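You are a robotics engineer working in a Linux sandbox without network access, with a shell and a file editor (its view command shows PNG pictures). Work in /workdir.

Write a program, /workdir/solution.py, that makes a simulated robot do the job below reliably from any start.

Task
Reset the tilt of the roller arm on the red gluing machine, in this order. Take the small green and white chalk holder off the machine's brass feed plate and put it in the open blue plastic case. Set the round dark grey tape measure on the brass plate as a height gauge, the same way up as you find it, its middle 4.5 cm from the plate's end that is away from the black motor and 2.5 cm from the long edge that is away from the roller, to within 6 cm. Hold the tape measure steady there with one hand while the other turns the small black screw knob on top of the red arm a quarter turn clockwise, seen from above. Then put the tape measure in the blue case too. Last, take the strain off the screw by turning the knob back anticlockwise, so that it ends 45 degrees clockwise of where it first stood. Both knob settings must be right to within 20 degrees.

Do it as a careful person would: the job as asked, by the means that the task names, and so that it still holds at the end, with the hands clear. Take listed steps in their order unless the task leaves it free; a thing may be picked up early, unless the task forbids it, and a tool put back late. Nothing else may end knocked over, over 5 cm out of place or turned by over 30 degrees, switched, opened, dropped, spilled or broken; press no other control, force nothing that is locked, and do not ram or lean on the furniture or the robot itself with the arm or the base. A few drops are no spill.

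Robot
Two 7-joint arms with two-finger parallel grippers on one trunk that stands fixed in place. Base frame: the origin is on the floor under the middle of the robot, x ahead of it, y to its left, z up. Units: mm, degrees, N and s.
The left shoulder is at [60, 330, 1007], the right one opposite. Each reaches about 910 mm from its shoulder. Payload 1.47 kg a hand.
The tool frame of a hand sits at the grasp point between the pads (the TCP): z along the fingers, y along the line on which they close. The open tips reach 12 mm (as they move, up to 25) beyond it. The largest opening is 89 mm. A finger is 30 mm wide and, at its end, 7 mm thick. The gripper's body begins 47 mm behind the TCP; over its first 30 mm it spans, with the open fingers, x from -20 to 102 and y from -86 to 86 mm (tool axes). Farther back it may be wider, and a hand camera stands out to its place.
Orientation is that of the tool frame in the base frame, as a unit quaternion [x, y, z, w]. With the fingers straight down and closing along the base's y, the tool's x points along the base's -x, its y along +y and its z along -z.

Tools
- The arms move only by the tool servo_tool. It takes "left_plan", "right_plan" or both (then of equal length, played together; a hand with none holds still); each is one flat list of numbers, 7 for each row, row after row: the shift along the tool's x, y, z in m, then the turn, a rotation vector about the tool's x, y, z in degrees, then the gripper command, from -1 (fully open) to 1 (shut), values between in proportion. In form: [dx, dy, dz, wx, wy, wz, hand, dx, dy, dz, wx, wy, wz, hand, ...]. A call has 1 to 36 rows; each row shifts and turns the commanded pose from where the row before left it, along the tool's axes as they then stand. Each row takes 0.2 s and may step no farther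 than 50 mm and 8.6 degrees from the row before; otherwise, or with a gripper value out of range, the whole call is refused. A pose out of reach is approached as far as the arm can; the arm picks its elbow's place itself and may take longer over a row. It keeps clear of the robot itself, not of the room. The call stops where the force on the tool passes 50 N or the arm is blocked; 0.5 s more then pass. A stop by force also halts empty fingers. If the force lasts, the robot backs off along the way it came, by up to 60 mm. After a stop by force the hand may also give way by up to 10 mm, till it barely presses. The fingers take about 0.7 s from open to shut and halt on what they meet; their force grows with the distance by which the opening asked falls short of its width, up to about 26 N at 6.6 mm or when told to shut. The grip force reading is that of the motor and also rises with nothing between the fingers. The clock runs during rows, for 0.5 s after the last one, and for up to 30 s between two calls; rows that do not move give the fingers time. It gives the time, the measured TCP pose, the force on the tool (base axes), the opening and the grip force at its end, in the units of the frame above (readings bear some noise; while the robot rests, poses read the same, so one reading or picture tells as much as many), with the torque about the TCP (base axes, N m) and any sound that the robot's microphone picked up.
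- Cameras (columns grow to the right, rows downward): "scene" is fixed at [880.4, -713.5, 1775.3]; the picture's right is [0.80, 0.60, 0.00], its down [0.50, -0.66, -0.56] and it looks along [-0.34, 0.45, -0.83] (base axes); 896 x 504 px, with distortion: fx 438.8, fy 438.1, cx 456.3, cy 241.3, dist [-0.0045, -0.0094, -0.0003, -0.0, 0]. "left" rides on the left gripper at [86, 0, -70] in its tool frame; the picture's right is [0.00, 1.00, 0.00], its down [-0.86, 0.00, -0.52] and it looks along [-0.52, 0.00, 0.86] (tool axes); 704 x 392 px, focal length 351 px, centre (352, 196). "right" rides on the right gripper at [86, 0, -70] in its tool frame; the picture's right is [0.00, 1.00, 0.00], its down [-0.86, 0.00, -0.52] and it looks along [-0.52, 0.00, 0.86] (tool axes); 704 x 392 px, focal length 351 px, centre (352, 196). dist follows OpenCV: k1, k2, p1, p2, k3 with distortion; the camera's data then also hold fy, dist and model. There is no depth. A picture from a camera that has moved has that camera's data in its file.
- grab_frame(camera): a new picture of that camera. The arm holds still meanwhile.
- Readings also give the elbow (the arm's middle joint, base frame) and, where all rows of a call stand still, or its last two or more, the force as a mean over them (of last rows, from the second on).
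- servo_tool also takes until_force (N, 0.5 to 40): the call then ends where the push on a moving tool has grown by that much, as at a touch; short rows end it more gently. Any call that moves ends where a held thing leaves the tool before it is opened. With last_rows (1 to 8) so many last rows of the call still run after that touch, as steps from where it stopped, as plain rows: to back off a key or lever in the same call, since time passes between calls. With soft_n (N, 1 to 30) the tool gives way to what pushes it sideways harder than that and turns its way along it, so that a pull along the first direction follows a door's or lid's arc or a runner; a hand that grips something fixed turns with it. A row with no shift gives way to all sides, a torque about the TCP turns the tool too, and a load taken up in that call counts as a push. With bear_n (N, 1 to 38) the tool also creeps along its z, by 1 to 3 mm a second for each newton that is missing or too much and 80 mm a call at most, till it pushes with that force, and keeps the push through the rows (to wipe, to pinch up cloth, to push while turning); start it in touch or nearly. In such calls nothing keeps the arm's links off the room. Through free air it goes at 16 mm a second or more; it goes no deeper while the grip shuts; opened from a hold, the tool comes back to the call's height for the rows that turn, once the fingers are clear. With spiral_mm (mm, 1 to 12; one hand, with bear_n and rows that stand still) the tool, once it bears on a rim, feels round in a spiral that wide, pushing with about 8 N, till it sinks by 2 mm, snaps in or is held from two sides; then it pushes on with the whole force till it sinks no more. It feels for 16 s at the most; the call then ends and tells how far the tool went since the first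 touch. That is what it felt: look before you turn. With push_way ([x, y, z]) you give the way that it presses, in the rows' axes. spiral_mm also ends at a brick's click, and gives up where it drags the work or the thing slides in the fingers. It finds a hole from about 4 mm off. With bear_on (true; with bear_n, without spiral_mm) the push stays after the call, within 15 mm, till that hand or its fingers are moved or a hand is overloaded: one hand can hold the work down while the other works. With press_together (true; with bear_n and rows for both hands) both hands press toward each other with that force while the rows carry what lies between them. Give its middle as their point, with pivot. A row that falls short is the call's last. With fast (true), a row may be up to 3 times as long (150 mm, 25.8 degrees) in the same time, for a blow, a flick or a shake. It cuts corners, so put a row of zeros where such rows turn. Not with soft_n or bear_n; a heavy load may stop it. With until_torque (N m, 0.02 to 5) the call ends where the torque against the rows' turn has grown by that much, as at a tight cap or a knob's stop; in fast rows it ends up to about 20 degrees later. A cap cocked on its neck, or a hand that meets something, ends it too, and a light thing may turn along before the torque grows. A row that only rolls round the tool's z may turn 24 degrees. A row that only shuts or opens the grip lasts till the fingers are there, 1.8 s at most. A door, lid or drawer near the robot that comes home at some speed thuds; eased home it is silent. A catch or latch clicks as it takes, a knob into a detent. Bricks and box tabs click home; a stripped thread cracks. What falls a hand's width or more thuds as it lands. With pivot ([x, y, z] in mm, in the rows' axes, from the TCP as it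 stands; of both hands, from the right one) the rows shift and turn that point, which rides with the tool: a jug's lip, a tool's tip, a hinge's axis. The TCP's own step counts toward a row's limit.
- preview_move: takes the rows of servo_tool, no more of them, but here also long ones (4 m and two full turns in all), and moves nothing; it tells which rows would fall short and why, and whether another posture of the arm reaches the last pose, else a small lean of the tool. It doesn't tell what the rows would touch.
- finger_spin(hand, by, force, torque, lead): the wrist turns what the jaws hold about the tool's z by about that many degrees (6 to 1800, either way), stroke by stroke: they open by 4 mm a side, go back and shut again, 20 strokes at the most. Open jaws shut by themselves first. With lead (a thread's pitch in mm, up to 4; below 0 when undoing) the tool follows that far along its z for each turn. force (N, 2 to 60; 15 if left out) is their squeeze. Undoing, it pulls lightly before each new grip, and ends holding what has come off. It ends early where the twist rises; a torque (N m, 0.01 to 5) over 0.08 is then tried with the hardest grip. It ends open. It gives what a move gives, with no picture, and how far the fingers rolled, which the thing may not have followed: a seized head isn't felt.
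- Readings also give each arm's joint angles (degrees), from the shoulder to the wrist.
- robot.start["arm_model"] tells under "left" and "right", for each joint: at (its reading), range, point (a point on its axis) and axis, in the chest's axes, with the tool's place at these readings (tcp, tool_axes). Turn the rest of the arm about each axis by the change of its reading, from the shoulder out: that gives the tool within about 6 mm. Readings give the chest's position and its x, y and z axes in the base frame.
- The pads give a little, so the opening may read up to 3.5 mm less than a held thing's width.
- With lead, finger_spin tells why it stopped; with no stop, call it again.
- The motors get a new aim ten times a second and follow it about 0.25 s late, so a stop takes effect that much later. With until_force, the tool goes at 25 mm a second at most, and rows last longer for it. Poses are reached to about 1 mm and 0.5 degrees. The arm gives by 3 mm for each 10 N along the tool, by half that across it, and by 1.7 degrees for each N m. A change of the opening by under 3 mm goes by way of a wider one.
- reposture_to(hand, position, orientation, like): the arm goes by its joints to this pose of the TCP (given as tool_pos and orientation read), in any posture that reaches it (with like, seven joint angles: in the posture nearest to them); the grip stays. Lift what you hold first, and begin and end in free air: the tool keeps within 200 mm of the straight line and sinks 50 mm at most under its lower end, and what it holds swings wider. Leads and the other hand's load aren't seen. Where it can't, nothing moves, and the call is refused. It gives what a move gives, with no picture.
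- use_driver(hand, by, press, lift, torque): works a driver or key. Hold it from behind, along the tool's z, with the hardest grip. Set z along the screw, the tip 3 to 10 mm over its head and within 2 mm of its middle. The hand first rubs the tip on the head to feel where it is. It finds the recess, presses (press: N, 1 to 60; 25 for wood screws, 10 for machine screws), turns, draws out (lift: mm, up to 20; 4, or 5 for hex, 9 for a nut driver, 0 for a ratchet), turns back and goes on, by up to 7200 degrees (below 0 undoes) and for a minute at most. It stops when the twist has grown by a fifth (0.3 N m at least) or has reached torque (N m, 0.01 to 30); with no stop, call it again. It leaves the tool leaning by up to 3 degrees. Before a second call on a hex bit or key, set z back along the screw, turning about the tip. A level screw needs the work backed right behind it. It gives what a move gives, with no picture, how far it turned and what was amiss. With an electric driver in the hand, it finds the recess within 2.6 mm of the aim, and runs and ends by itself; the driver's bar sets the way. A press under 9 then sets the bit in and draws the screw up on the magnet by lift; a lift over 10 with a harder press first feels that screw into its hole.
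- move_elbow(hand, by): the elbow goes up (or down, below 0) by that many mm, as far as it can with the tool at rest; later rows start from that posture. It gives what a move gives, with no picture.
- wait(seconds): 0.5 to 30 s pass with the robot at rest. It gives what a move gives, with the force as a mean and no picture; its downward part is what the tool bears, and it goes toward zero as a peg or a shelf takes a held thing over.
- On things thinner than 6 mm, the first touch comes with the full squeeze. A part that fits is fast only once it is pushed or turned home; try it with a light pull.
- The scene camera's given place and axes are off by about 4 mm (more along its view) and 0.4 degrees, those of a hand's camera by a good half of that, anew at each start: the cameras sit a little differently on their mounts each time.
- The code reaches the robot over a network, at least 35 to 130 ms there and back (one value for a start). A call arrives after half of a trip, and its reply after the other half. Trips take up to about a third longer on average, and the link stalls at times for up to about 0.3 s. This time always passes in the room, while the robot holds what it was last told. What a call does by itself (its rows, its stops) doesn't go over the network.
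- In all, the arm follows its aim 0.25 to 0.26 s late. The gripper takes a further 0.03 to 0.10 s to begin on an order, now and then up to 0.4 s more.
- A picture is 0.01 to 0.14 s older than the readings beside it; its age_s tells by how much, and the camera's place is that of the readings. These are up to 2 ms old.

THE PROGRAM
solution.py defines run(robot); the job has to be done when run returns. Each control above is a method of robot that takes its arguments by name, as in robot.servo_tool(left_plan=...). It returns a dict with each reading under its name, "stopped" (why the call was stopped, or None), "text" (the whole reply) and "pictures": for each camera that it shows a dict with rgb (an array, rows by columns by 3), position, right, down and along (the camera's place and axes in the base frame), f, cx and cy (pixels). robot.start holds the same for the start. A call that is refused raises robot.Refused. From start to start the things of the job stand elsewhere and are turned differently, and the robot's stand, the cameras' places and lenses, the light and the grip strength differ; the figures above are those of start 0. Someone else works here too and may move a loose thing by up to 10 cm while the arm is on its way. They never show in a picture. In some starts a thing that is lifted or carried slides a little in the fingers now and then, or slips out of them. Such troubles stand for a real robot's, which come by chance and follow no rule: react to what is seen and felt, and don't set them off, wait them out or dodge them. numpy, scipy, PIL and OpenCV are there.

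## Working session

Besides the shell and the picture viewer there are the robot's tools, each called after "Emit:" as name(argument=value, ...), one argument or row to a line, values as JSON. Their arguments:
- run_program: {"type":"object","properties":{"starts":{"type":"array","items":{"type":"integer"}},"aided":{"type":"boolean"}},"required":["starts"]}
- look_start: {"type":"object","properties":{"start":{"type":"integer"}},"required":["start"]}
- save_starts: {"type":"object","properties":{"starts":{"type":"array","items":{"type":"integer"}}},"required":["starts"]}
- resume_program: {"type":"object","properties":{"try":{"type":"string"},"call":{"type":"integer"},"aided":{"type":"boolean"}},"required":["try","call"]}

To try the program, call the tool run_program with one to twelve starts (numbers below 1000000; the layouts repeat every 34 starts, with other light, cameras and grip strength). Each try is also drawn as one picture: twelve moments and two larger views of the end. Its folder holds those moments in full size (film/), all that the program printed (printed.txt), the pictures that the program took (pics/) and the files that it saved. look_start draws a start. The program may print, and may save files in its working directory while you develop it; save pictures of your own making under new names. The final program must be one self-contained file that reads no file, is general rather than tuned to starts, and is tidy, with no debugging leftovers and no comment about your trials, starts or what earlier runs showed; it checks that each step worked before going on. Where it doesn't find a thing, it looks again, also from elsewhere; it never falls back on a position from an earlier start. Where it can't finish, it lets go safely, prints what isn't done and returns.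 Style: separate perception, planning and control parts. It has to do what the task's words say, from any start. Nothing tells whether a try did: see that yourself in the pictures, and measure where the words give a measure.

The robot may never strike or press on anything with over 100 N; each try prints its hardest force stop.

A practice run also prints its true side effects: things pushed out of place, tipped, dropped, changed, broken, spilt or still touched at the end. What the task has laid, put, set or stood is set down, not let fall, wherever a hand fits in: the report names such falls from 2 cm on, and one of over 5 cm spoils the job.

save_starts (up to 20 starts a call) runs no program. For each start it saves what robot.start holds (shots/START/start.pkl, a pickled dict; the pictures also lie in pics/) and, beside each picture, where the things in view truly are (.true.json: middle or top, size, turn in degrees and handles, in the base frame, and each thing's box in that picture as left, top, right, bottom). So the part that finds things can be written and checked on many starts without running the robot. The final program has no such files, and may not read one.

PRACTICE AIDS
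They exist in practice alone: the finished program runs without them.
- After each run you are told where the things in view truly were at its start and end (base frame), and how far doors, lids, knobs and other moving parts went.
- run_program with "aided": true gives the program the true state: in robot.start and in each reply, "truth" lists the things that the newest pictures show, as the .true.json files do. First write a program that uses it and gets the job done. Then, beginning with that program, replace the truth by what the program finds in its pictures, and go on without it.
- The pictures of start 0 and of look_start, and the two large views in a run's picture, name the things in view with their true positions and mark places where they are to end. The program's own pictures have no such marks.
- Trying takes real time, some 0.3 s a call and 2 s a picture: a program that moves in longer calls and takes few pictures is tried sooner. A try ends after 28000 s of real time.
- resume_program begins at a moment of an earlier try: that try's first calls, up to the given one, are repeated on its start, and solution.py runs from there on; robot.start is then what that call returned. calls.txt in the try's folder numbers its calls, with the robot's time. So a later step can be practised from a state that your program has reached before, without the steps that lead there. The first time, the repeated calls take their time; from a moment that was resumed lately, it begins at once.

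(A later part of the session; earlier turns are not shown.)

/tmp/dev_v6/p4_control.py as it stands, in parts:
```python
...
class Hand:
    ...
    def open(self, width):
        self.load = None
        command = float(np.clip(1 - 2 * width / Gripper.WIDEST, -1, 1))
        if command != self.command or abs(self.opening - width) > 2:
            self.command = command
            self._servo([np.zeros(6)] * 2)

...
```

View /tmp/m113.png

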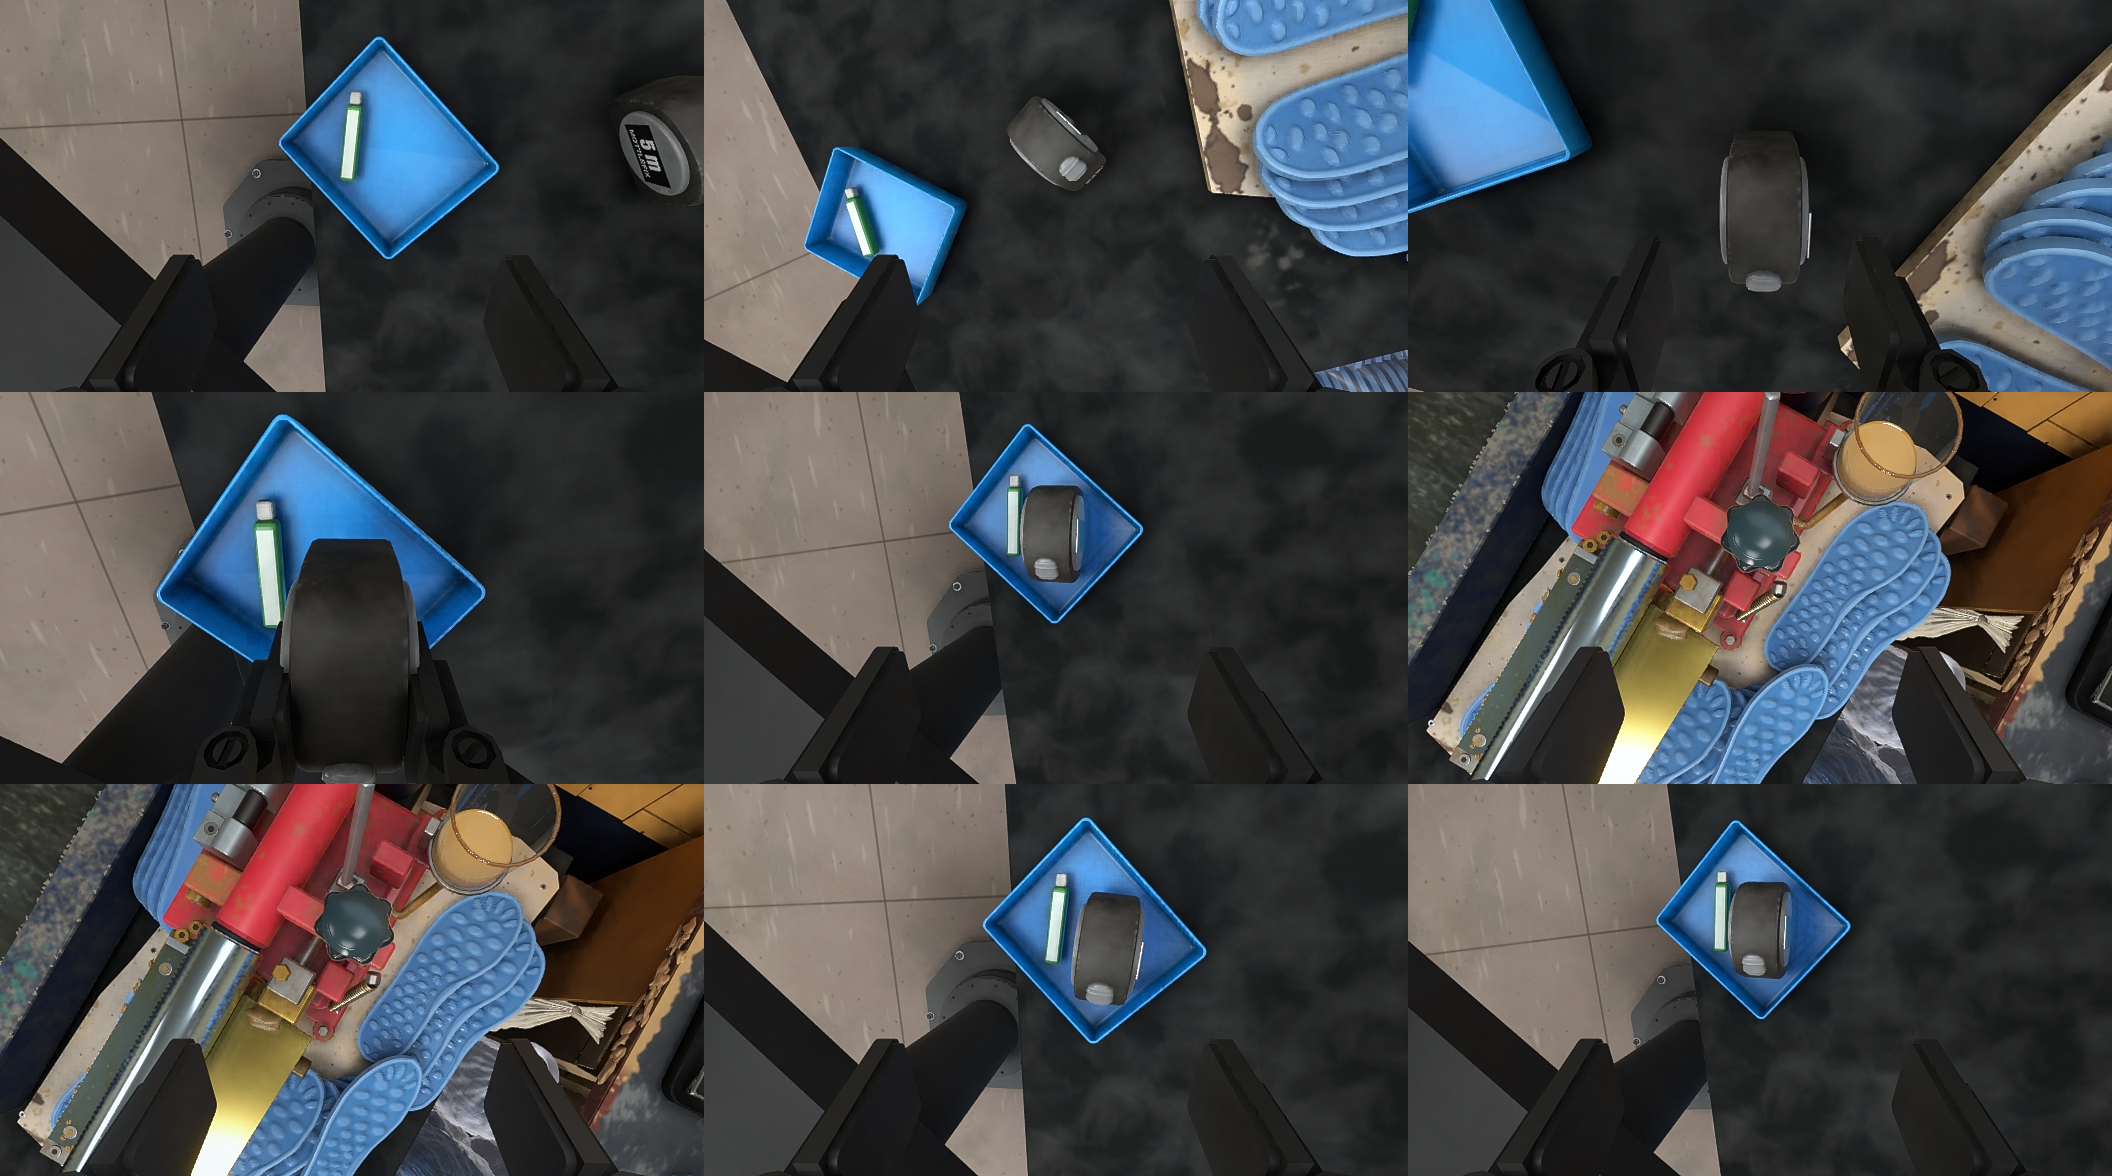

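Emit:
run_program(
  starts=[124,125,126,127,128,129,130,131,132,133,134,135],
)

```text
start 124: the program ran to its end; ended at 400 s after 230 calls; force stops 0; side effects: none; picture: runs/036_start124/film.png
truly, at the start (base frame, mm): chalk holder middle [823.0, -432.0, 887.0], turned -51.0 degrees; blue case top [663.0, 141.0, 724.0], turned -105.0 degrees; tape measure middle [435.0, -107.0, 753.0], turned -50.0 degrees; brass feed plate top [779.0, -416.0, 881.0], turned -135.0 degrees; roller gap knob middle [883.0, -554.0, 963.0], turned to -0.0 degrees (shut -180.0, open 540.0)
truly, at the end (base frame, mm): chalk holder middle [646.0, 151.0, 729.0], turned 56.0 degrees; blue case top [663.0, 141.0, 724.0], turned -105.0 degrees; tape measure middle [685.0, 133.0, 757.0], turned 55.0 degrees; brass feed plate top [779.0, -416.0, 881.0], turned -135.0 degrees; roller gap knob middle [883.0, -554.0, 963.0], turned to 45.0 degrees (shut -180.0, open 540.0)
truly, parts that move: roller gap knob turns from -180 (shut) to 540 (open) degrees: -0 at the start, -0 to 90.6 on the way, 45 at the end; pressure roller turns from 0 (shut) to 360 (open) degrees: 0 at the start, 0 to 0 on the way, -0 at the end; gap screw slides from -3 (shut) to 7 (open) mm: -0 at the start, -0 to 1 on the way, 0.5 at the end; glue roller turns from 0 (shut) to 360 (open) degrees: 0 at the start, 0 to 0 on the way, 0 at the end; glue valve turns from 65 (shut) to 0 (open) degrees: 65 at the start, 65 to 65 on the way, 65 at the end; pressure arm turns from 0 (shut) to 14 (open) degrees: -0 at the start, -0 to 0.5 on the way, 0.3 at the end
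The job is done.

start 125: the program ran to its end; ended at 368 s after 228 calls; force stops 0; side effects: none; picture: runs/036_start125/film.png
truly, at the start (base frame, mm): chalk holder middle [783.0, -380.0, 884.0], turned -45.0 degrees; blue case top [554.0, -10.0, 724.0], turned -76.0 degrees; tape measure middle [320.0, -179.0, 753.0], turned -146.0 degrees; brass feed plate top [743.0, -452.0, 881.0], turned -135.0 degrees; roller gap knob middle [847.0, -590.0, 963.0], turned to -0.0 degrees (shut -180.0, open 540.0); size 43 right insole middle [482.0, -716.0, 888.0]; size 43 right insole middle [485.0, -713.0, 879.0]; size 43 right insole middle [489.0, -710.0, 870.0]; size 43 left insole middle [467.0, -847.0, 963.0]
truly, at the end (base frame, mm): chalk holder middle [542.0, -33.0, 729.0], turned -19.0 degrees; blue case top [554.0, -10.0, 724.0], turned -76.0 degrees; tape measure middle [559.0, 17.0, 757.0], turned -166.0 degrees; brass feed plate top [743.0, -452.0, 881.0], turned -135.0 degrees; roller gap knob middle [847.0, -589.0, 963.0], turned to 45.5 degrees (shut -180.0, open 540.0)
truly, parts that move: roller gap knob turns from -180 (shut) to 540 (open) degrees: -0 at the start, -0.1 to 89.2 on the way, 45.5 at the end; pressure roller turns from 0 (shut) to 360 (open) degrees: 0 at the start, 0 to 0 on the way, -0 at the end; gap screw slides from -3 (shut) to 7 (open) mm: -0 at the start, -0 to 1 on the way, 0.5 at the end; glue roller turns from 0 (shut) to 360 (open) degrees: 0 at the start, 0 to 0 on the way, 0 at the end; glue valve turns from 65 (shut) to 0 (open) degrees: 65 at the start, 65 to 65 on the way, 65 at the end; pressure arm turns from 0 (shut) to 14 (open) degrees: -0 at the start, -0 to 0.5 on the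 way, 0.3 at the end
The job is done.

start 126: the program ran to its end; ended at 358 s after 216 calls; force stops 0; side effects: none; picture: runs/036_start126/film.png
truly, at the start (base frame, mm): chalk holder middle [746.0, -379.0, 887.0], turned -116.0 degrees; blue case top [683.0, 57.0, 724.0], turned 66.0 degrees; tape measure middle [451.0, -41.0, 753.0], turned -39.0 degrees; brass feed plate top [779.0, -416.0, 881.0], turned -135.0 degrees; roller gap knob middle [883.0, -554.0, 963.0], turned to -0.0 degrees (shut -180.0, open 540.0)
truly, at the end (base frame, mm): chalk holder middle [699.0, 38.0, 729.0], turned -153.0 degrees; blue case top [683.0, 57.0, 724.0], turned 66.0 degrees; tape measure middle [670.0, 67.0, 757.0], turned 26.0 degrees; brass feed plate top [779.0, -416.0, 881.0], turned -135.0 degrees; roller gap knob middle [883.0, -554.0, 963.0], turned to 43.9 degrees (shut -180.0, open 540.0)
truly, parts that move: roller gap knob turns from -180 (shut) to 540 (open) degrees: -0 at the start, -0 to 86.4 on the way, 43.9 at the end; pressure roller turns from 0 (shut) to 360 (open) degrees: 0 at the start, 0 to 0 on the way, 0 at the end; gap screw slides from -3 (shut) to 7 (open) mm: -0 at the start, -0 to 1 on the way, 0.5 at the end; glue roller turns from 0 (shut) to 360 (open) degrees: 0 at the start, 0 to 0 on the way, 0 at the end; glue valve turns from 65 (shut) to 0 (open) degrees: 65 at the start, 65 to 65 on the way, 65 at the end; pressure arm turns from 0 (shut) to 14 (open) degrees: -0 at the start, -0 to 0.5 on the way, 0.2 at the end
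The job is done.

start 127: the program ran to its end; ended at 351 s after 218 calls; force stops 0; side effects: none; picture: runs/036_start127/film.png
truly, at the start (base frame, mm): chalk holder middle [781.0, -399.0, 887.0], turned 131.0 degrees; blue case top [513.0, -168.0, 724.0], turned -173.0 degrees; tape measure middle [391.0, -95.0, 753.0], turned 84.0 degrees; brass feed plate top [779.0, -416.0, 881.0], turned -135.0 degrees; roller gap knob middle [883.0, -554.0, 963.0], turned to -0.0 degrees (shut -180.0, open 540.0)
truly, at the end (base frame, mm): chalk holder middle [520.0, -189.0, 729.0], turned -154.0 degrees; blue case top [513.0, -168.0, 724.0], turned -173.0 degrees; tape measure middle [506.0, -140.0, 757.0], turned 17.0 degrees; brass feed plate top [779.0, -416.0, 881.0], turned -135.0 degrees; roller gap knob middle [883.0, -554.0, 963.0], turned to 43.7 degrees (shut -180.0, open 540.0)
truly, parts that move: roller gap knob turns from -180 (shut) to 540 (open) degrees: -0 at the start, -0 to 87.6 on the way, 43.7 at the end; pressure roller turns from 0 (shut) to 360 (open) degrees: 0 at the start, 0 to 0 on the way, -0 at the end; gap screw slides from -3 (shut) to 7 (open) mm: -0 at the start, -0 to 1 on the way, 0.5 at the end; glue roller turns from 0 (shut) to 360 (open) degrees: 0 at the start, 0 to 0 on the way, 0 at the end; glue valve turns from 65 (shut) to 0 (open) degrees: 65 at the start, 65 to 65 on the way, 65 at the end; pressure arm turns from 0 (shut) to 14 (open) degrees: -0 at the start, -0 to 0.5 on the way, 0.2 at the end
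The job is done.

start 128: the program ran to its end; ended at 375 s after 215 calls; force stops 0; side effects: none; picture: runs/036_start128/film.png
truly, at the start (base frame, mm): chalk holder middle [778.0, -432.0, 887.0], turned 107.0 degrees; blue case top [738.0, 101.0, 724.0], turned 104.0 degrees; tape measure middle [442.0, -63.0, 753.0], turned -148.0 degrees; brass feed plate top [779.0, -416.0, 881.0], turned -135.0 degrees; roller gap knob middle [883.0, -554.0, 963.0], turned to -0.0 degrees (shut -180.0, open 540.0)
truly, at the end (base frame, mm): chalk holder middle [751.0, 129.0, 729.0], turned 166.0 degrees; blue case top [739.0, 101.0, 724.0], turned 104.0 degrees; tape measure middle [728.0, 79.0, 757.0], turned -166.0 degrees; brass feed plate top [779.0, -416.0, 881.0], turned -135.0 degrees; roller gap knob middle [883.0, -554.0, 963.0], turned to 43.0 degrees (shut -180.0, open 540.0)
truly, parts that move: roller gap knob turns from -180 (shut) to 540 (open) degrees: -0 at the start, -0.1 to 87 on the way, 43 at the end; pressure roller turns from 0 (shut) to 360 (open) degrees: 0 at the start, 0 to 0 on the way, 0 at the end; gap screw slides from -3 (shut) to 7 (open) mm: -0 at the start, -0 to 1 on the way, 0.5 at the end; glue roller turns from 0 (shut) to 360 (open) degrees: 0 at the start, 0 to 0 on the way, 0 at the end; glue valve turns from 65 (shut) to 0 (open) degrees: 65 at the start, 65 to 65 on the way, 65 at the end; pressure arm turns from 0 (shut) to 14 (open) degrees: -0 at the start, -0 to 0.5 on the way, 0.2 at the end; gluer switch turns from -45 (shut) to 45 (open) degrees: -45 at the start, -45 to -45 on the way, -45 at the end
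The job is done.

start 129: the program ran to its end; ended at 355 s after 220 calls; force stops 0; side effects: none; picture: runs/036_start129/film.png
truly, at the start (base frame, mm): chalk holder middle [741.0, -380.0, 887.0], turned -45.0 degrees; blue case top [608.0, 16.0, 724.0], turned 117.0 degrees; tape measure middle [408.0, -156.0, 753.0], turned 151.0 degrees; brass feed plate top [779.0, -416.0, 881.0], turned -135.0 degrees; roller gap knob middle [883.0, -554.0, 963.0], turned to -0.0 degrees (shut -180.0, open 540.0)
truly, at the end (base frame, mm): chalk holder middle [586.0, 22.0, 729.0], turned 67.0 degrees; blue case top [608.0, 16.0, 724.0], turned 117.0 degrees; tape measure middle [623.0, 18.0, 757.0], turned -113.0 degrees; brass feed plate top [779.0, -416.0, 881.0], turned -135.0 degrees; roller gap knob middle [883.0, -554.0, 963.0], turned to 42.2 degrees (shut -180.0, open 540.0)
truly, parts that move: roller gap knob turns from -180 (shut) to 540 (open) degrees: -0 at the start, -0.3 to 86.2 on the way, 42.2 at the end; pressure roller turns from 0 (shut) to 360 (open) degrees: 0 at the start, 0 to 0 on the way, -0 at the end; gap screw slides from -3 (shut) to 7 (open) mm: -0 at the start, -0 to -0 on the way, -0 at the end; glue roller turns from 0 (shut) to 360 (open) degrees: 0 at the start, 0 to 0 on the way, 0 at the end; glue valve turns from 65 (shut) to 0 (open) degrees: 65 at the start, 65 to 65 on the way, 65 at the end; pressure arm turns from 0 (shut) to 14 (open) degrees: -0 at the start, -0 to 0.5 on the way, 0.2 at the end
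The job is done.

start 130: the program ran to its end; ended at 350 s after 214 calls; force stops 0; side effects: none; picture: runs/036_start130/film.png
truly, at the start (base frame, mm): chalk holder middle [749.0, -470.0, 887.0], turned -5.0 degrees; blue case top [527.0, 15.0, 724.0], turned 172.0 degrees; tape measure middle [396.0, -73.0, 753.0], turned -94.0 degrees; brass feed plate top [743.0, -452.0, 881.0], turned -135.0 degrees; roller gap knob middle [847.0, -590.0, 963.0], turned to -0.0 degrees (shut -180.0, open 540.0)
truly, at the end (base frame, mm): chalk holder middle [539.0, -5.0, 729.0], turned 42.0 degrees; blue case top [527.0, 15.0, 724.0], turned 172.0 degrees; tape measure middle [522.0, 32.0, 757.0], turned -138.0 degrees; brass feed plate top [743.0, -452.0, 881.0], turned -135.0 degrees; roller gap knob middle [847.0, -589.0, 963.0], turned to 45.0 degrees (shut -180.0, open 540.0)
truly, parts that move: roller gap knob turns from -180 (shut) to 540 (open) degrees: -0 at the start, -0.3 to 89.4 on the way, 45 at the end; pressure roller turns from 0 (shut) to 360 (open) degrees: 0 at the start, 0 to 0 on the way, 0 at the end; gap screw slides from -3 (shut) to 7 (open) mm: -0 at the start, -0 to 1 on the way, 0.5 at the end; glue roller turns from 0 (shut) to 360 (open) degrees: 0 at the start, 0 to 0 on the way, 0 at the end; glue valve turns from 65 (shut) to 0 (open) degrees: 65 at the start, 65 to 65 on the way, 65 at the end; pressure arm turns from 0 (shut) to 14 (open) degrees: -0 at the start, -0 to 0.5 on the way, 0.3 at the end
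The job is done.

start 131: the program ran to its end; ended at 364 s after 218 calls; force stops 0; side effects: none; picture: runs/036_start131/film.png
truly, at the start (base frame, mm): chalk holder middle [710.0, -424.0, 887.0], turned 68.0 degrees; blue case top [639.0, 0.0, 724.0], turned -69.0 degrees; tape measure middle [329.0, -214.0, 753.0], turned -148.0 degrees; brass feed plate top [743.0, -452.0, 881.0], turned -135.0 degrees; roller gap knob middle [847.0, -590.0, 963.0], turned to -0.0 degrees (shut -180.0, open 540.0)
truly, at the end (base frame, mm): chalk holder middle [615.0, 9.0, 729.0], turned 61.0 degrees; blue case top [639.0, 0.0, 724.0], turned -69.0 degrees; tape measure middle [654.0, -4.0, 757.0], turned -119.0 degrees; brass feed plate top [743.0, -452.0, 881.0], turned -135.0 degrees; roller gap knob middle [847.0, -589.0, 963.0], turned to 45.6 degrees (shut -180.0, open 540.0)
truly, parts that move: roller gap knob turns from -180 (shut) to 540 (open) degrees: -0 at the start, -0 to 90 on the way, 45.6 at the end; pressure roller turns from 0 (shut) to 360 (open) degrees: 0 at the start, 0 to 0 on the way, -0 at the end; gap screw slides from -3 (shut) to 7 (open) mm: -0 at the start, -0 to 1 on the way, 0.5 at the end; glue roller turns from 0 (shut) to 360 (open) degrees: 0 at the start, 0 to 0 on the way, 0 at the end; glue valve turns from 65 (shut) to 0 (open) degrees: 65 at the start, 65 to 65 on the way, 65 at the end; pressure arm turns from 0 (shut) to 14 (open) degrees: -0 at the start, -0 to 0.5 on the way, 0.3 at the end
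The job is done.

start 132: the program ran to its end; ended at 390 s after 237 calls; force stops 0; side effects: none; picture: runs/036_start132/film.png
truly, at the start (base frame, mm): chalk holder middle [799.0, -466.0, 887.0], turned -53.0 degrees; blue case top [629.0, 77.0, 724.0], turned 8.0 degrees; tape measure middle [571.0, -55.0, 753.0], turned 17.0 degrees; brass feed plate top [779.0, -416.0, 881.0], turned -135.0 degrees; roller gap knob middle [883.0, -554.0, 963.0], turned to -0.0 degrees (shut -180.0, open 540.0); size 43 left insole middle [502.0, -811.0, 963.0]; size 43 left insole middle [507.0, -814.0, 953.0]; size 43 left insole middle [499.0, -808.0, 937.0]; size 43 left insole middle [509.0, -809.0, 945.0]; size 43 left insole middle [497.0, -799.0, 928.0]; size 43 left insole middle [490.0, -794.0, 920.0]; size 43 left insole middle [495.0, -792.0, 911.0]; size 43 left insole middle [481.0, -780.0, 895.0]; size 43 left insole middle [487.0, -794.0, 903.0]; size 43 left insole middle [476.0, -775.0, 886.0]; size 43 left insole middle [481.0, -777.0, 877.0]
truly, at the end (base frame, mm): chalk holder middle [660.0, 82.0, 729.0], turned -82.0 degrees; blue case top [629.0, 77.0, 724.0], turned 8.0 degrees; tape measure middle [610.0, 61.0, 757.0], turned 88.0 degrees; brass feed plate top [779.0, -416.0, 881.0], turned -135.0 degrees; roller gap knob middle [883.0, -554.0, 963.0], turned to 45.1 degrees (shut -180.0, open 540.0)
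truly, parts that move: roller gap knob turns from -180 (shut) to 540 (open) degrees: -0 at the start, -0.3 to 90 on the way, 45.1 at the end; pressure roller turns from 0 (shut) to 360 (open) degrees: 0 at the start, 0 to 0 on the way, -0 at the end; gap screw slides from -3 (shut) to 7 (open) mm: -0 at the start, -0 to 1 on the way, 0.5 at the end; glue roller turns from 0 (shut) to 360 (open) degrees: 0 at the start, 0 to 0 on the way, 0 at the end; glue valve turns from 65 (shut) to 0 (open) degrees: 65 at the start, 65 to 65 on the way, 65 at the end; pressure arm turns from 0 (shut) to 14 (open) degrees: -0 at the start, -0 to 0.5 on the way, 0.3 at the end
Trouble: the chalk holder does not show where it was seen
Trouble: the chalk holder does not show where it was seen
The job is done.

start 133: the program ran to its end; ended at 356 s after 216 calls; force stops 0; side effects: none; picture: runs/036_start133/film.png
truly, at the start (base frame, mm): chalk holder middle [756.0, -446.0, 887.0], turned -43.0 degrees; blue case top [484.0, 5.0, 724.0], turned -138.0 degrees; tape measure middle [330.0, -196.0, 753.0], turned 175.0 degrees; brass feed plate top [743.0, -452.0, 881.0], turned -135.0 degrees; roller gap knob middle [847.0, -590.0, 963.0], turned to -0.0 degrees (shut -180.0, open 540.0)
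truly, at the end (base frame, mm): chalk holder middle [509.0, 31.0, 729.0], turned -47.0 degrees; blue case top [484.0, 5.0, 724.0], turned -138.0 degrees; tape measure middle [482.0, -12.0, 757.0], turned 152.0 degrees; brass feed plate top [743.0, -452.0, 881.0], turned -135.0 degrees; roller gap knob middle [847.0, -589.0, 963.0], turned to 44.0 degrees (shut -180.0, open 540.0)
truly, parts that move: roller gap knob turns from -180 (shut) to 540 (open) degrees: -0 at the start, -0 to 89.4 on the way, 44 at the end; pressure roller turns from 0 (shut) to 360 (open) degrees: 0 at the start, 0 to 0 on the way, -0 at the end; gap screw slides from -3 (shut) to 7 (open) mm: -0 at the start, -0 to 1 on the way, 0.5 at the end; glue roller turns from 0 (shut) to 360 (open) degrees: 0 at the start, 0 to 0 on the way, 0 at the end; glue valve turns from 65 (shut) to 0 (open) degrees: 65 at the start, 65 to 65 on the way, 65 at the end; pressure arm turns from 0 (shut) to 14 (open) degrees: -0 at the start, -0 to 0.5 on the way, 0.2 at the end
The job is done.

start 134: the program ran to its end; ended at 361 s after 220 calls; force stops 0; side effects: none; picture: runs/036_start134/film.png
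truly, at the start (base frame, mm): chalk holder middle [717.0, -429.0, 887.0], turned -134.0 degrees; blue case top [442.0, -165.0, 724.0], turned -39.0 degrees; tape measure middle [386.0, -25.0, 753.0], turned -118.0 degrees; brass feed plate top [743.0, -452.0, 881.0], turned -135.0 degrees; roller gap knob middle [847.0, -590.0, 963.0], turned to -0.0 degrees (shut -180.0, open 540.0)
truly, at the end (base frame, mm): chalk holder middle [437.0, -140.0, 729.0], turned -168.0 degrees; blue case top [442.0, -165.0, 724.0], turned -39.0 degrees; tape measure middle [441.0, -178.0, 757.0], turned -169.0 degrees; brass feed plate top [743.0, -452.0, 881.0], turned -135.0 degrees; roller gap knob middle [847.0, -589.0, 963.0], turned to 45.5 degrees (shut -180.0, open 540.0)
truly, parts that move: roller gap knob turns from -180 (shut) to 540 (open) degrees: -0 at the start, -0.1 to 89.9 on the way, 45.5 at the end; pressure roller turns from 0 (shut) to 360 (open) degrees: 0 at the start, 0 to 0 on the way, -0 at the end; gap screw slides from -3 (shut) to 7 (open) mm: -0 at the start, -0 to 1 on the way, 0.5 at the end; glue roller turns from 0 (shut) to 360 (open) degrees: 0 at the start, 0 to 0 on the way, 0 at the end; glue valve turns from 65 (shut) to 0 (open) degrees: 65 at the start, 65 to 65 on the way, 65 at the end; pressure arm turns from 0 (shut) to 14 (open) degrees: -0 at the start, -0 to 0.5 on the way, 0.3 at the end
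Trouble: the chalk holder does not show where it was seen
The job is done.

start 135: the program ran to its end; ended at 385 s after 228 calls; force stops 0; side effects: none; picture: runs/036_start135/film.png
truly, at the start (base frame, mm): chalk holder middle [827.0, -459.0, 887.0], turned -148.0 degrees; blue case top [521.0, 59.0, 724.0], turned -102.0 degrees; tape measure middle [330.0, -80.0, 753.0], turned 5.0 degrees; brass feed plate top [779.0, -416.0, 881.0], turned -135.0 degrees; roller gap knob middle [883.0, -554.0, 963.0], turned to -0.0 degrees (shut -180.0, open 540.0)
truly, at the end (base frame, mm): chalk holder middle [545.0, 45.0, 729.0], turned -135.0 degrees; blue case top [521.0, 59.0, 724.0], turned -102.0 degrees; tape measure middle [498.0, 59.0, 757.0], turned 68.0 degrees; brass feed plate top [779.0, -416.0, 881.0], turned -135.0 degrees; roller gap knob middle [883.0, -554.0, 963.0], turned to 45.5 degrees (shut -180.0, open 540.0)
truly, parts that move: roller gap knob turns from -180 (shut) to 540 (open) degrees: -0 at the start, -0 to 92.5 on the way, 45.5 at the end; pressure roller turns from 0 (shut) to 360 (open) degrees: 0 at the start, 0 to 0 on the way, 0 at the end; gap screw slides from -3 (shut) to 7 (open) mm: -0 at the start, -0 to 1 on the way, 0.5 at the end; glue roller turns from 0 (shut) to 360 (open) degrees: 0 at the start, 0 to 0 on the way, 0 at the end; glue valve turns from 65 (shut) to 0 (open) degrees: 65 at the start, 65 to 65 on the way, 65 at the end; pressure arm turns from 0 (shut) to 14 (open) degrees: -0 at the start, -0 to 0.5 on the way, 0.3 at the end
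Trouble: the chalk holder does not show where it was seen
The job is done.
```

Emit:
run_program(
  starts=[136,137,138,139,140,141,142,143,144,145,146,147],
)

```text
start 136: the program ran to its end; ended at 468 s after 275 calls; force stops 0; side effects: none; picture: runs/037_start136/film.png
truly, at the start (base frame, mm): chalk holder middle [798.0, -420.0, 887.0], turned -22.0 degrees; blue case top [685.0, 55.0, 724.0], turned 44.0 degrees; tape measure middle [412.0, -163.0, 753.0], turned 173.0 degrees; brass feed plate top [779.0, -416.0, 881.0], turned -135.0 degrees; roller gap knob middle [883.0, -554.0, 963.0], turned to -0.0 degrees (shut -180.0, open 540.0)
truly, at the end (base frame, mm): chalk holder middle [701.0, 34.0, 729.0], turned 34.0 degrees; blue case top [685.0, 55.0, 724.0], turned 44.0 degrees; tape measure middle [671.0, 63.0, 757.0], turned -146.0 degrees; brass feed plate top [779.0, -416.0, 881.0], turned -135.0 degrees; roller gap knob middle [883.0, -554.0, 963.0], turned to 47.9 degrees (shut -180.0, open 540.0)
truly, parts that move: roller gap knob turns from -180 (shut) to 540 (open) degrees: -0 at the start, -0 to 90.3 on the way, 47.9 at the end; pressure roller turns from 0 (shut) to 360 (open) degrees: 0 at the start, 0 to 0 on the way, -0 at the end; gap screw slides from -3 (shut) to 7 (open) mm: -0 at the start, -0 to 1 on the way, 0.5 at the end; glue roller turns from 0 (shut) to 360 (open) degrees: 0 at the start, 0 to 0 on the way, 0 at the end; glue valve turns from 65 (shut) to 0 (open) degrees: 65 at the start, 65 to 65 on the way, 65 at the end; pressure arm turns from 0 (shut) to 14 (open) degrees: -0 at the start, -0 to 0.5 on the way, 0.3 at the end
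Trouble: the tape measure slipped out of the fingers
Trouble: the tape measure slipped out of the fingers
The job is done.

start 137: the program ran to its end; ended at 354 s after 218 calls; force stops 0; side effects: none; picture: runs/037_start137/film.png
truly, at the start (base frame, mm): chalk holder middle [811.0, -449.0, 887.0], turned 25.0 degrees; blue case top [672.0, 125.0, 724.0], turned -46.0 degrees; tape measure middle [406.0, -123.0, 753.0], turned -150.0 degrees; brass feed plate top [779.0, -416.0, 881.0], turned -135.0 degrees; roller gap knob middle [883.0, -554.0, 963.0], turned to -0.0 degrees (shut -180.0, open 540.0)
truly, at the end (base frame, mm): chalk holder middle [675.0, 101.0, 729.0], turned 13.0 degrees; blue case top [672.0, 125.0, 724.0], turned -46.0 degrees; tape measure middle [664.0, 152.0, 757.0], turned -136.0 degrees; brass feed plate top [779.0, -416.0, 881.0], turned -135.0 degrees; roller gap knob middle [883.0, -554.0, 963.0], turned to 43.6 degrees (shut -180.0, open 540.0)
truly, parts that move: roller gap knob turns from -180 (shut) to 540 (open) degrees: -0 at the start, -0 to 90.3 on the way, 43.6 at the end; pressure roller turns from 0 (shut) to 360 (open) degrees: 0 at the start, 0 to 0 on the way, 0 at the end; gap screw slides from -3 (shut) to 7 (open) mm: -0 at the start, -0 to 1 on the way, 0.5 at the end; glue roller turns from 0 (shut) to 360 (open) degrees: 0 at the start, 0 to 0 on the way, 0 at the end; glue valve turns from 65 (shut) to 0 (open) degrees: 65 at the start, 65 to 65 on the way, 65 at the end; pressure arm turns from 0 (shut) to 14 (open) degrees: -0 at the start, -0 to 0.5 on the way, 0.2 at the end
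The job is done.

start 138: the program ran to its end; ended at 386 s after 236 calls; force stops 0; side effects: none; picture: runs/037_start138/film.png
truly, at the start (base frame, mm): chalk holder middle [795.0, -464.0, 887.0], turned -54.0 degrees; blue case top [509.0, 21.0, 724.0], turned -179.0 degrees; tape measure middle [429.0, -231.0, 753.0], turned 48.0 degrees; brass feed plate top [779.0, -416.0, 881.0], turned -135.0 degrees; roller gap knob middle [883.0, -554.0, 963.0], turned to -0.0 degrees (shut -180.0, open 540.0)
truly, at the end (base frame, mm): chalk holder middle [498.0, 46.0, 729.0], turned 41.0 degrees; blue case top [509.0, 21.0, 724.0], turned -179.0 degrees; tape measure middle [514.0, 7.0, 757.0], turned 41.0 degrees; brass feed plate top [779.0, -416.0, 881.0], turned -135.0 degrees; roller gap knob middle [883.0, -554.0, 963.0], turned to 44.3 degrees (shut -180.0, open 540.0); size 43 right insole middle [517.0, -680.0, 888.0]
truly, parts that move: roller gap knob turns from -180 (shut) to 540 (open) degrees: -0 at the start, -0 to 89.3 on the way, 44.3 at the end; pressure roller turns from 0 (shut) to 360 (open) degrees: 0 at the start, 0 to 0 on the way, 0 at the end; gap screw slides from -3 (shut) to 7 (open) mm: -0 at the start, -0 to 1 on the way, 0.5 at the end; glue roller turns from 0 (shut) to 360 (open) degrees: 0 at the start, 0 to 0 on the way, 0 at the end; glue valve turns from 65 (shut) to 0 (open) degrees: 65 at the start, 65 to 65 on the way, 65 at the end; pressure arm turns from 0 (shut) to 14 (open) degrees: -0 at the start, -0 to 0.5 on the way, 0.2 at the end
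Trouble: the chalk holder does not show where it was seen
The job is done.

start 139: the program ran to its end; ended at 376 s after 222 calls; force stops 0; side effects: none; picture: runs/037_start139/film.png
truly, at the start (base frame, mm): chalk holder middle [793.0, -432.0, 887.0], turned -45.0 degrees; blue case top [470.0, -87.0, 724.0], turned 45.0 degrees; tape measure middle [367.0, -30.0, 753.0], turned -152.0 degrees; brass feed plate top [779.0, -416.0, 881.0], turned -135.0 degrees; roller gap knob middle [883.0, -554.0, 963.0], turned to -0.0 degrees (shut -180.0, open 540.0)
truly, at the end (base frame, mm): chalk holder middle [479.0, -107.0, 729.0], turned 25.0 degrees; blue case top [470.0, -87.0, 724.0], turned 45.0 degrees; tape measure middle [451.0, -73.0, 757.0], turned -155.0 degrees; brass feed plate top [779.0, -416.0, 881.0], turned -135.0 degrees; roller gap knob middle [883.0, -554.0, 963.0], turned to 44.8 degrees (shut -180.0, open 540.0)
truly, parts that move: roller gap knob turns from -180 (shut) to 540 (open) degrees: -0 at the start, -0.1 to 87.9 on the way, 44.8 at the end; pressure roller turns from 0 (shut) to 360 (open) degrees: 0 at the start, 0 to 0 on the way, 0 at the end; gap screw slides from -3 (shut) to 7 (open) mm: -0 at the start, -0 to 1 on the way, 0.5 at the end; glue roller turns from 0 (shut) to 360 (open) degrees: 0 at the start, 0 to 0 on the way, 0 at the end; glue valve turns from 65 (shut) to 0 (open) degrees: 65 at the start, 65 to 65 on the way, 65 at the end; pressure arm turns from 0 (shut) to 14 (open) degrees: -0 at the start, -0 to 0.5 on the way, 0.3 at the end
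The job is done.

start 140: the program ran to its end; ended at 366 s after 214 calls; force stops 0; side effects: none; picture: runs/037_start140/film.png
truly, at the start (base frame, mm): chalk holder middle [804.0, -434.0, 887.0], turned -102.0 degrees; blue case top [551.0, 35.0, 724.0], turned -86.0 degrees; tape measure middle [506.0, -118.0, 753.0], turned -25.0 degrees; brass feed plate top [779.0, -416.0, 881.0], turned -135.0 degrees; roller gap knob middle [883.0, -554.0, 963.0], turned to -0.0 degrees (shut -180.0, open 540.0); size 43 right insole middle [517.0, -680.0, 888.0]; size 43 right insole middle [521.0, -677.0, 879.0]; size 43 right insole middle [524.0, -674.0, 870.0]
truly, at the end (base frame, mm): chalk holder middle [579.0, 28.0, 729.0], turned -116.0 degrees; blue case top [551.0, 35.0, 724.0], turned -86.0 degrees; tape measure middle [532.0, 29.0, 757.0], turned 64.0 degrees; brass feed plate top [779.0, -416.0, 881.0], turned -135.0 degrees; roller gap knob middle [883.0, -554.0, 963.0], turned to 43.1 degrees (shut -180.0, open 540.0)
truly, parts that move: roller gap knob turns from -180 (shut) to 540 (open) degrees: -0 at the start, -0 to 87.1 on the way, 43.1 at the end; pressure roller turns from 0 (shut) to 360 (open) degrees: 0 at the start, 0 to 0 on the way, -0 at the end; gap screw slides from -3 (shut) to 7 (open) mm: -0 at the start, -0 to 1 on the way, 0.5 at the end; glue roller turns from 0 (shut) to 360 (open) degrees: 0 at the start, 0 to 0 on the way, 0 at the end; glue valve turns from 65 (shut) to 0 (open) degrees: 65 at the start, 65 to 65 on the way, 65 at the end; pressure arm turns from 0 (shut) to 14 (open) degrees: -0 at the start, -0 to 0.5 on the way, 0.2 at the end
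The job is done.

start 141: the program ran to its end; ended at 359 s after 214 calls; force stops 0; side effects: none; picture: runs/037_start141/film.png
truly, at the start (base frame, mm): chalk holder middle [697.0, -406.0, 887.0], turned 161.0 degrees; blue case top [465.0, -49.0, 724.0], turned 103.0 degrees; tape measure middle [390.0, -245.0, 753.0], turned -162.0 degrees; brass feed plate top [743.0, -452.0, 881.0], turned -135.0 degrees; roller gap knob middle [847.0, -590.0, 963.0], turned to -0.0 degrees (shut -180.0, open 540.0)
truly, at the end (base frame, mm): chalk holder middle [490.0, -44.0, 729.0], turned -106.0 degrees; blue case top [465.0, -49.0, 724.0], turned 103.0 degrees; tape measure middle [447.0, -54.0, 757.0], turned -106.0 degrees; brass feed plate top [743.0, -452.0, 881.0], turned -135.0 degrees; roller gap knob middle [847.0, -589.0, 963.0], turned to 43.4 degrees (shut -180.0, open 540.0)
truly, parts that move: roller gap knob turns from -180 (shut) to 540 (open) degrees: -0 at the start, -0.4 to 88.9 on the way, 43.4 at the end; pressure roller turns from 0 (shut) to 360 (open) degrees: 0 at the start, 0 to 0 on the way, -0 at the end; gap screw slides from -3 (shut) to 7 (open) mm: -0 at the start, -0 to 1 on the way, 0.5 at the end; glue roller turns from 0 (shut) to 360 (open) degrees: 0 at the start, 0 to 0 on the way, 0 at the end; glue valve turns from 65 (shut) to 0 (open) degrees: 65 at the start, 65 to 65 on the way, 65 at the end; pressure arm turns from 0 (shut) to 14 (open) degrees: -0 at the start, -0 to 0.5 on the way, 0.2 at the end
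The job is done.

start 142: the program ran to its end; ended at 380 s after 228 calls; force stops 0; side effects: none; picture: runs/037_start142/film.png
truly, at the start (base frame, mm): chalk holder middle [790.0, -373.0, 884.0], turned -45.0 degrees; blue case top [449.0, -32.0, 724.0], turned -174.0 degrees; tape measure middle [420.0, -214.0, 753.0], turned 74.0 degrees; brass feed plate top [743.0, -452.0, 881.0], turned -135.0 degrees; roller gap knob middle [847.0, -590.0, 963.0], turned to -0.0 degrees (shut -180.0, open 540.0)
truly, at the end (base frame, mm): chalk holder middle [448.0, -58.0, 729.0], turned -15.0 degrees; blue case top [449.0, -32.0, 724.0], turned -174.0 degrees; tape measure middle [440.0, 3.0, 757.0], turned 7.0 degrees; brass feed plate top [743.0, -452.0, 881.0], turned -135.0 degrees; roller gap knob middle [847.0, -589.0, 963.0], turned to 44.5 degrees (shut -180.0, open 540.0)
truly, parts that move: roller gap knob turns from -180 (shut) to 540 (open) degrees: -0 at the start, -0.1 to 89.5 on the way, 44.5 at the end; pressure roller turns from 0 (shut) to 360 (open) degrees: 0 at the start, 0 to 0 on the way, 0 at the end; gap screw slides from -3 (shut) to 7 (open) mm: -0 at the start, -0 to 1 on the way, 0.5 at the end; glue roller turns from 0 (shut) to 360 (open) degrees: 0 at the start, 0 to 0 on the way, 0 at the end; glue valve turns from 65 (shut) to 0 (open) degrees: 65 at the start, 65 to 65 on the way, 65 at the end; pressure arm turns from 0 (shut) to 14 (open) degrees: -0 at the start, -0 to 0.5 on the way, 0.3 at the end
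The job is done.

start 143: the program ran to its end; ended at 381 s after 226 calls; force stops 0; side effects: none; picture: runs/037_start143/film.png
truly, at the start (base frame, mm): chalk holder middle [784.0, -411.0, 887.0], turned -56.0 degrees; blue case top [483.0, -27.0, 724.0], turned 29.0 degrees; tape measure middle [568.0, -121.0, 753.0], turned -57.0 degrees; brass feed plate top [779.0, -416.0, 881.0], turned -135.0 degrees; roller gap knob middle [883.0, -554.0, 963.0], turned to -0.0 degrees (shut -180.0, open 540.0)
truly, at the end (base frame, mm): chalk holder middle [508.0, -12.0, 729.0], turned -60.0 degrees; blue case top [483.0, -27.0, 724.0], turned 29.0 degrees; tape measure middle [478.0, -46.0, 757.0], turned 119.0 degrees; brass feed plate top [779.0, -416.0, 881.0], turned -135.0 degrees; roller gap knob middle [883.0, -554.0, 963.0], turned to 44.7 degrees (shut -180.0, open 540.0)
truly, parts that move: roller gap knob turns from -180 (shut) to 540 (open) degrees: -0 at the start, -0 to 90 on the way, 44.7 at the end; pressure roller turns from 0 (shut) to 360 (open) degrees: 0 at the start, 0 to 0 on the way, 0 at the end; gap screw slides from -3 (shut) to 7 (open) mm: -0 at the start, -0 to 1 on the way, 0.5 at the end; glue roller turns from 0 (shut) to 360 (open) degrees: 0 at the start, 0 to 0 on the way, 0 at the end; glue valve turns from 65 (shut) to 0 (open) degrees: 65 at the start, 65 to 65 on the way, 65 at the end; pressure arm turns from 0 (shut) to 14 (open) degrees: -0 at the start, -0 to 0.5 on the way, 0.3 at the end
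Trouble: the chalk holder does not show where it was seen
The job is done.

start 144: the program ran to its end; ended at 362 s after 210 calls; force stops 0; side effects: none; picture: runs/037_start144/film.png
truly, at the start (base frame, mm): chalk holder middle [746.0, -391.0, 887.0], turned 46.0 degrees; blue case top [754.0, 95.0, 724.0], turned 35.0 degrees; tape measure middle [513.0, -38.0, 753.0], turned -145.0 degrees; brass feed plate top [779.0, -416.0, 881.0], turned -135.0 degrees; roller gap knob middle [883.0, -554.0, 963.0], turned to -0.0 degrees (shut -180.0, open 540.0)
truly, at the end (base frame, mm): chalk holder middle [735.0, 113.0, 729.0], turned 35.0 degrees; blue case top [754.0, 95.0, 724.0], turned 35.0 degrees; tape measure middle [764.0, 74.0, 757.0], turned -156.0 degrees; brass feed plate top [779.0, -416.0, 881.0], turned -135.0 degrees; roller gap knob middle [883.0, -554.0, 963.0], turned to 43.8 degrees (shut -180.0, open 540.0); size 43 right insole middle [517.0, -680.0, 888.0]
truly, parts that move: roller gap knob turns from -180 (shut) to 540 (open) degrees: -0 at the start, -0.4 to 89.6 on the way, 43.8 at the end; pressure roller turns from 0 (shut) to 360 (open) degrees: 0 at the start, 0 to 0 on the way, 0 at the end; gap screw slides from -3 (shut) to 7 (open) mm: -0 at the start, -0 to 1 on the way, 0.5 at the end; glue roller turns from 0 (shut) to 360 (open) degrees: 0 at the start, 0 to 0 on the way, 0 at the end; glue valve turns from 65 (shut) to 0 (open) degrees: 65 at the start, 65 to 65 on the way, 65 at the end; pressure arm turns from 0 (shut) to 14 (open) degrees: -0 at the start, -0 to 0.5 on the way, 0.2 at the end; gluer switch turns from -45 (shut) to 45 (open) degrees: -45 at the start, -45 to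 -45 on the way, -45 at the end
The job is done.

start 145: the program ran to its end; ended at 382 s after 219 calls; force stops 0; side effects: none; picture: runs/037_start145/film.png
truly, at the start (base frame, mm): chalk holder middle [762.0, -479.0, 887.0], turned 34.0 degrees; blue case top [646.0, 79.0, 724.0], turned 178.0 degrees; tape measure middle [411.0, -112.0, 753.0], turned -122.0 degrees; brass feed plate top [743.0, -452.0, 881.0], turned -135.0 degrees; roller gap knob middle [847.0, -590.0, 963.0], turned to -0.0 degrees (shut -180.0, open 540.0)
truly, at the end (base frame, mm): chalk holder middle [640.0, 104.0, 729.0], turned 38.0 degrees; blue case top [646.0, 79.0, 724.0], turned 178.0 degrees; tape measure middle [649.0, 56.0, 757.0], turned -162.0 degrees; brass feed plate top [743.0, -452.0, 881.0], turned -135.0 degrees; roller gap knob middle [847.0, -589.0, 963.0], turned to 45.3 degrees (shut -180.0, open 540.0)
truly, parts that move: roller gap knob turns from -180 (shut) to 540 (open) degrees: -0 at the start, -0.3 to 90.4 on the way, 45.3 at the end; pressure roller turns from 0 (shut) to 360 (open) degrees: 0 at the start, 0 to 0 on the way, -0 at the end; gap screw slides from -3 (shut) to 7 (open) mm: -0 at the start, -0 to 1 on the way, 0.5 at the end; glue roller turns from 0 (shut) to 360 (open) degrees: 0 at the start, 0 to 0 on the way, 0 at the end; glue valve turns from 65 (shut) to 0 (open) degrees: 65 at the start, 65 to 65 on the way, 65 at the end; pressure arm turns from 0 (shut) to 14 (open) degrees: -0 at the start, -0 to 0.8 on the way, 0.3 at the end
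The job is done.

start 146: the program ran to its end; ended at 365 s after 221 calls; force stops 0; side effects: none; picture: runs/037_start146/film.png
truly, at the start (base frame, mm): chalk holder middle [816.0, -455.0, 887.0], turned -45.0 degrees; blue case top [535.0, -15.0, 724.0], turned -48.0 degrees; tape measure middle [407.0, -131.0, 753.0], turned -169.0 degrees; brass feed plate top [779.0, -416.0, 881.0], turned -135.0 degrees; roller gap knob middle [883.0, -554.0, 963.0], turned to -0.0 degrees (shut -180.0, open 540.0)
truly, at the end (base frame, mm): chalk holder middle [510.0, -11.0, 729.0], turned 73.0 degrees; blue case top [535.0, -15.0, 724.0], turned -48.0 degrees; tape measure middle [564.0, -23.0, 757.0], turned -138.0 degrees; brass feed plate top [779.0, -416.0, 881.0], turned -135.0 degrees; roller gap knob middle [883.0, -554.0, 963.0], turned to 45.5 degrees (shut -180.0, open 540.0); size 43 right insole middle [517.0, -680.0, 888.0]
truly, parts that move: roller gap knob turns from -180 (shut) to 540 (open) degrees: -0 at the start, -0 to 89.3 on the way, 45.5 at the end; pressure roller turns from 0 (shut) to 360 (open) degrees: 0 at the start, 0 to 0 on the way, -0 at the end; gap screw slides from -3 (shut) to 7 (open) mm: -0 at the start, -0 to 1 on the way, 0.5 at the end; glue roller turns from 0 (shut) to 360 (open) degrees: 0 at the start, 0 to 0 on the way, 0 at the end; glue valve turns from 65 (shut) to 0 (open) degrees: 65 at the start, 65 to 65 on the way, 65 at the end; pressure arm turns from 0 (shut) to 14 (open) degrees: -0 at the start, -0 to 0.5 on the way, 0.3 at the end
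The job is done.

start 147: the program ran to its end; ended at 364 s after 210 calls; force stops 0; side effects: none; picture: runs/037_start147/film.png
truly, at the start (base frame, mm): chalk holder middle [756.0, -410.0, 887.0], turned -11.0 degrees; blue case top [439.0, -16.0, 724.0], turned -4.0 degrees; tape measure middle [564.0, -137.0, 753.0], turned -112.0 degrees; brass feed plate top [779.0, -416.0, 881.0], turned -135.0 degrees; roller gap knob middle [883.0, -554.0, 963.0], turned to -0.0 degrees (shut -180.0, open 540.0)
truly, at the end (base frame, mm): chalk holder middle [430.0, 10.0, 729.0], turned 37.0 degrees; blue case top [439.0, -16.0, 724.0], turned -4.0 degrees; tape measure middle [441.0, -30.0, 757.0], turned -144.0 degrees; brass feed plate top [779.0, -416.0, 881.0], turned -135.0 degrees; roller gap knob middle [883.0, -554.0, 963.0], turned to 44.0 degrees (shut -180.0, open 540.0); size 43 right insole middle [517.0, -680.0, 888.0]
truly, parts that move: roller gap knob turns from -180 (shut) to 540 (open) degrees: -0 at the start, -0.3 to 88.9 on the way, 44 at the end; pressure roller turns from 0 (shut) to 360 (open) degrees: 0 at the start, 0 to 0 on the way, 0 at the end; gap screw slides from -3 (shut) to 7 (open) mm: -0 at the start, -0 to 1 on the way, 0.5 at the end; glue roller turns from 0 (shut) to 360 (open) degrees: 0 at the start, 0 to 0 on the way, 0 at the end; glue valve turns from 65 (shut) to 0 (open) degrees: 65 at the start, 65 to 65 on the way, 65 at the end; pressure arm turns from 0 (shut) to 14 (open) degrees: -0 at the start, -0 to 0.5 on the way, 0.2 at the end
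The job is done.
```

```bash
cd /workdir && ls runs/036_start132/pics | grep png | tr '\n' ' '; python -c "
from PIL import Image, ImageDraw
import glob
fs=sorted(glob.glob('runs/036_start132/pics/*_right.png'))[1:17]
W=Image.new('RGB',(528*4,294*4))
for i,f in enumerate(fs):
    im=Image.open(f).convert('RGB').resize((528,294)); ImageDraw.Draw(im).text((4,4),f[-13:],fill=(255,255,0))
    W.paste(im,((i%4)*528,(i//4)*294))
W.save('/tmp/m132.png')
"
```

```text
000_left.png 000_right.png 000_scene.png 005_right.png 008_right.png 010_right.png 014_right.png 016_right.png 019_right.png 021_right.png 034_right.png 038_right.png 044_right.png 050_right.png 052_right.png 056_right.png 061_right.png 066_right.png 070_right.png 075_right.png 080_right.png 082_right.png 093_right.png 095_right.png 098_right.png 103_right.png 116_right.png 118_right.png 122_right.png 128_right.png 140_right.png 142_right.png 166_right.png 181_right.png 196_right.png 205_right.png 207_right.png 211_right.png 217_right.png 222_right.png 225_right.png 234_right.png 237_right.png 252_right.png 266_right.png 268_right.png 271_right.png 
```

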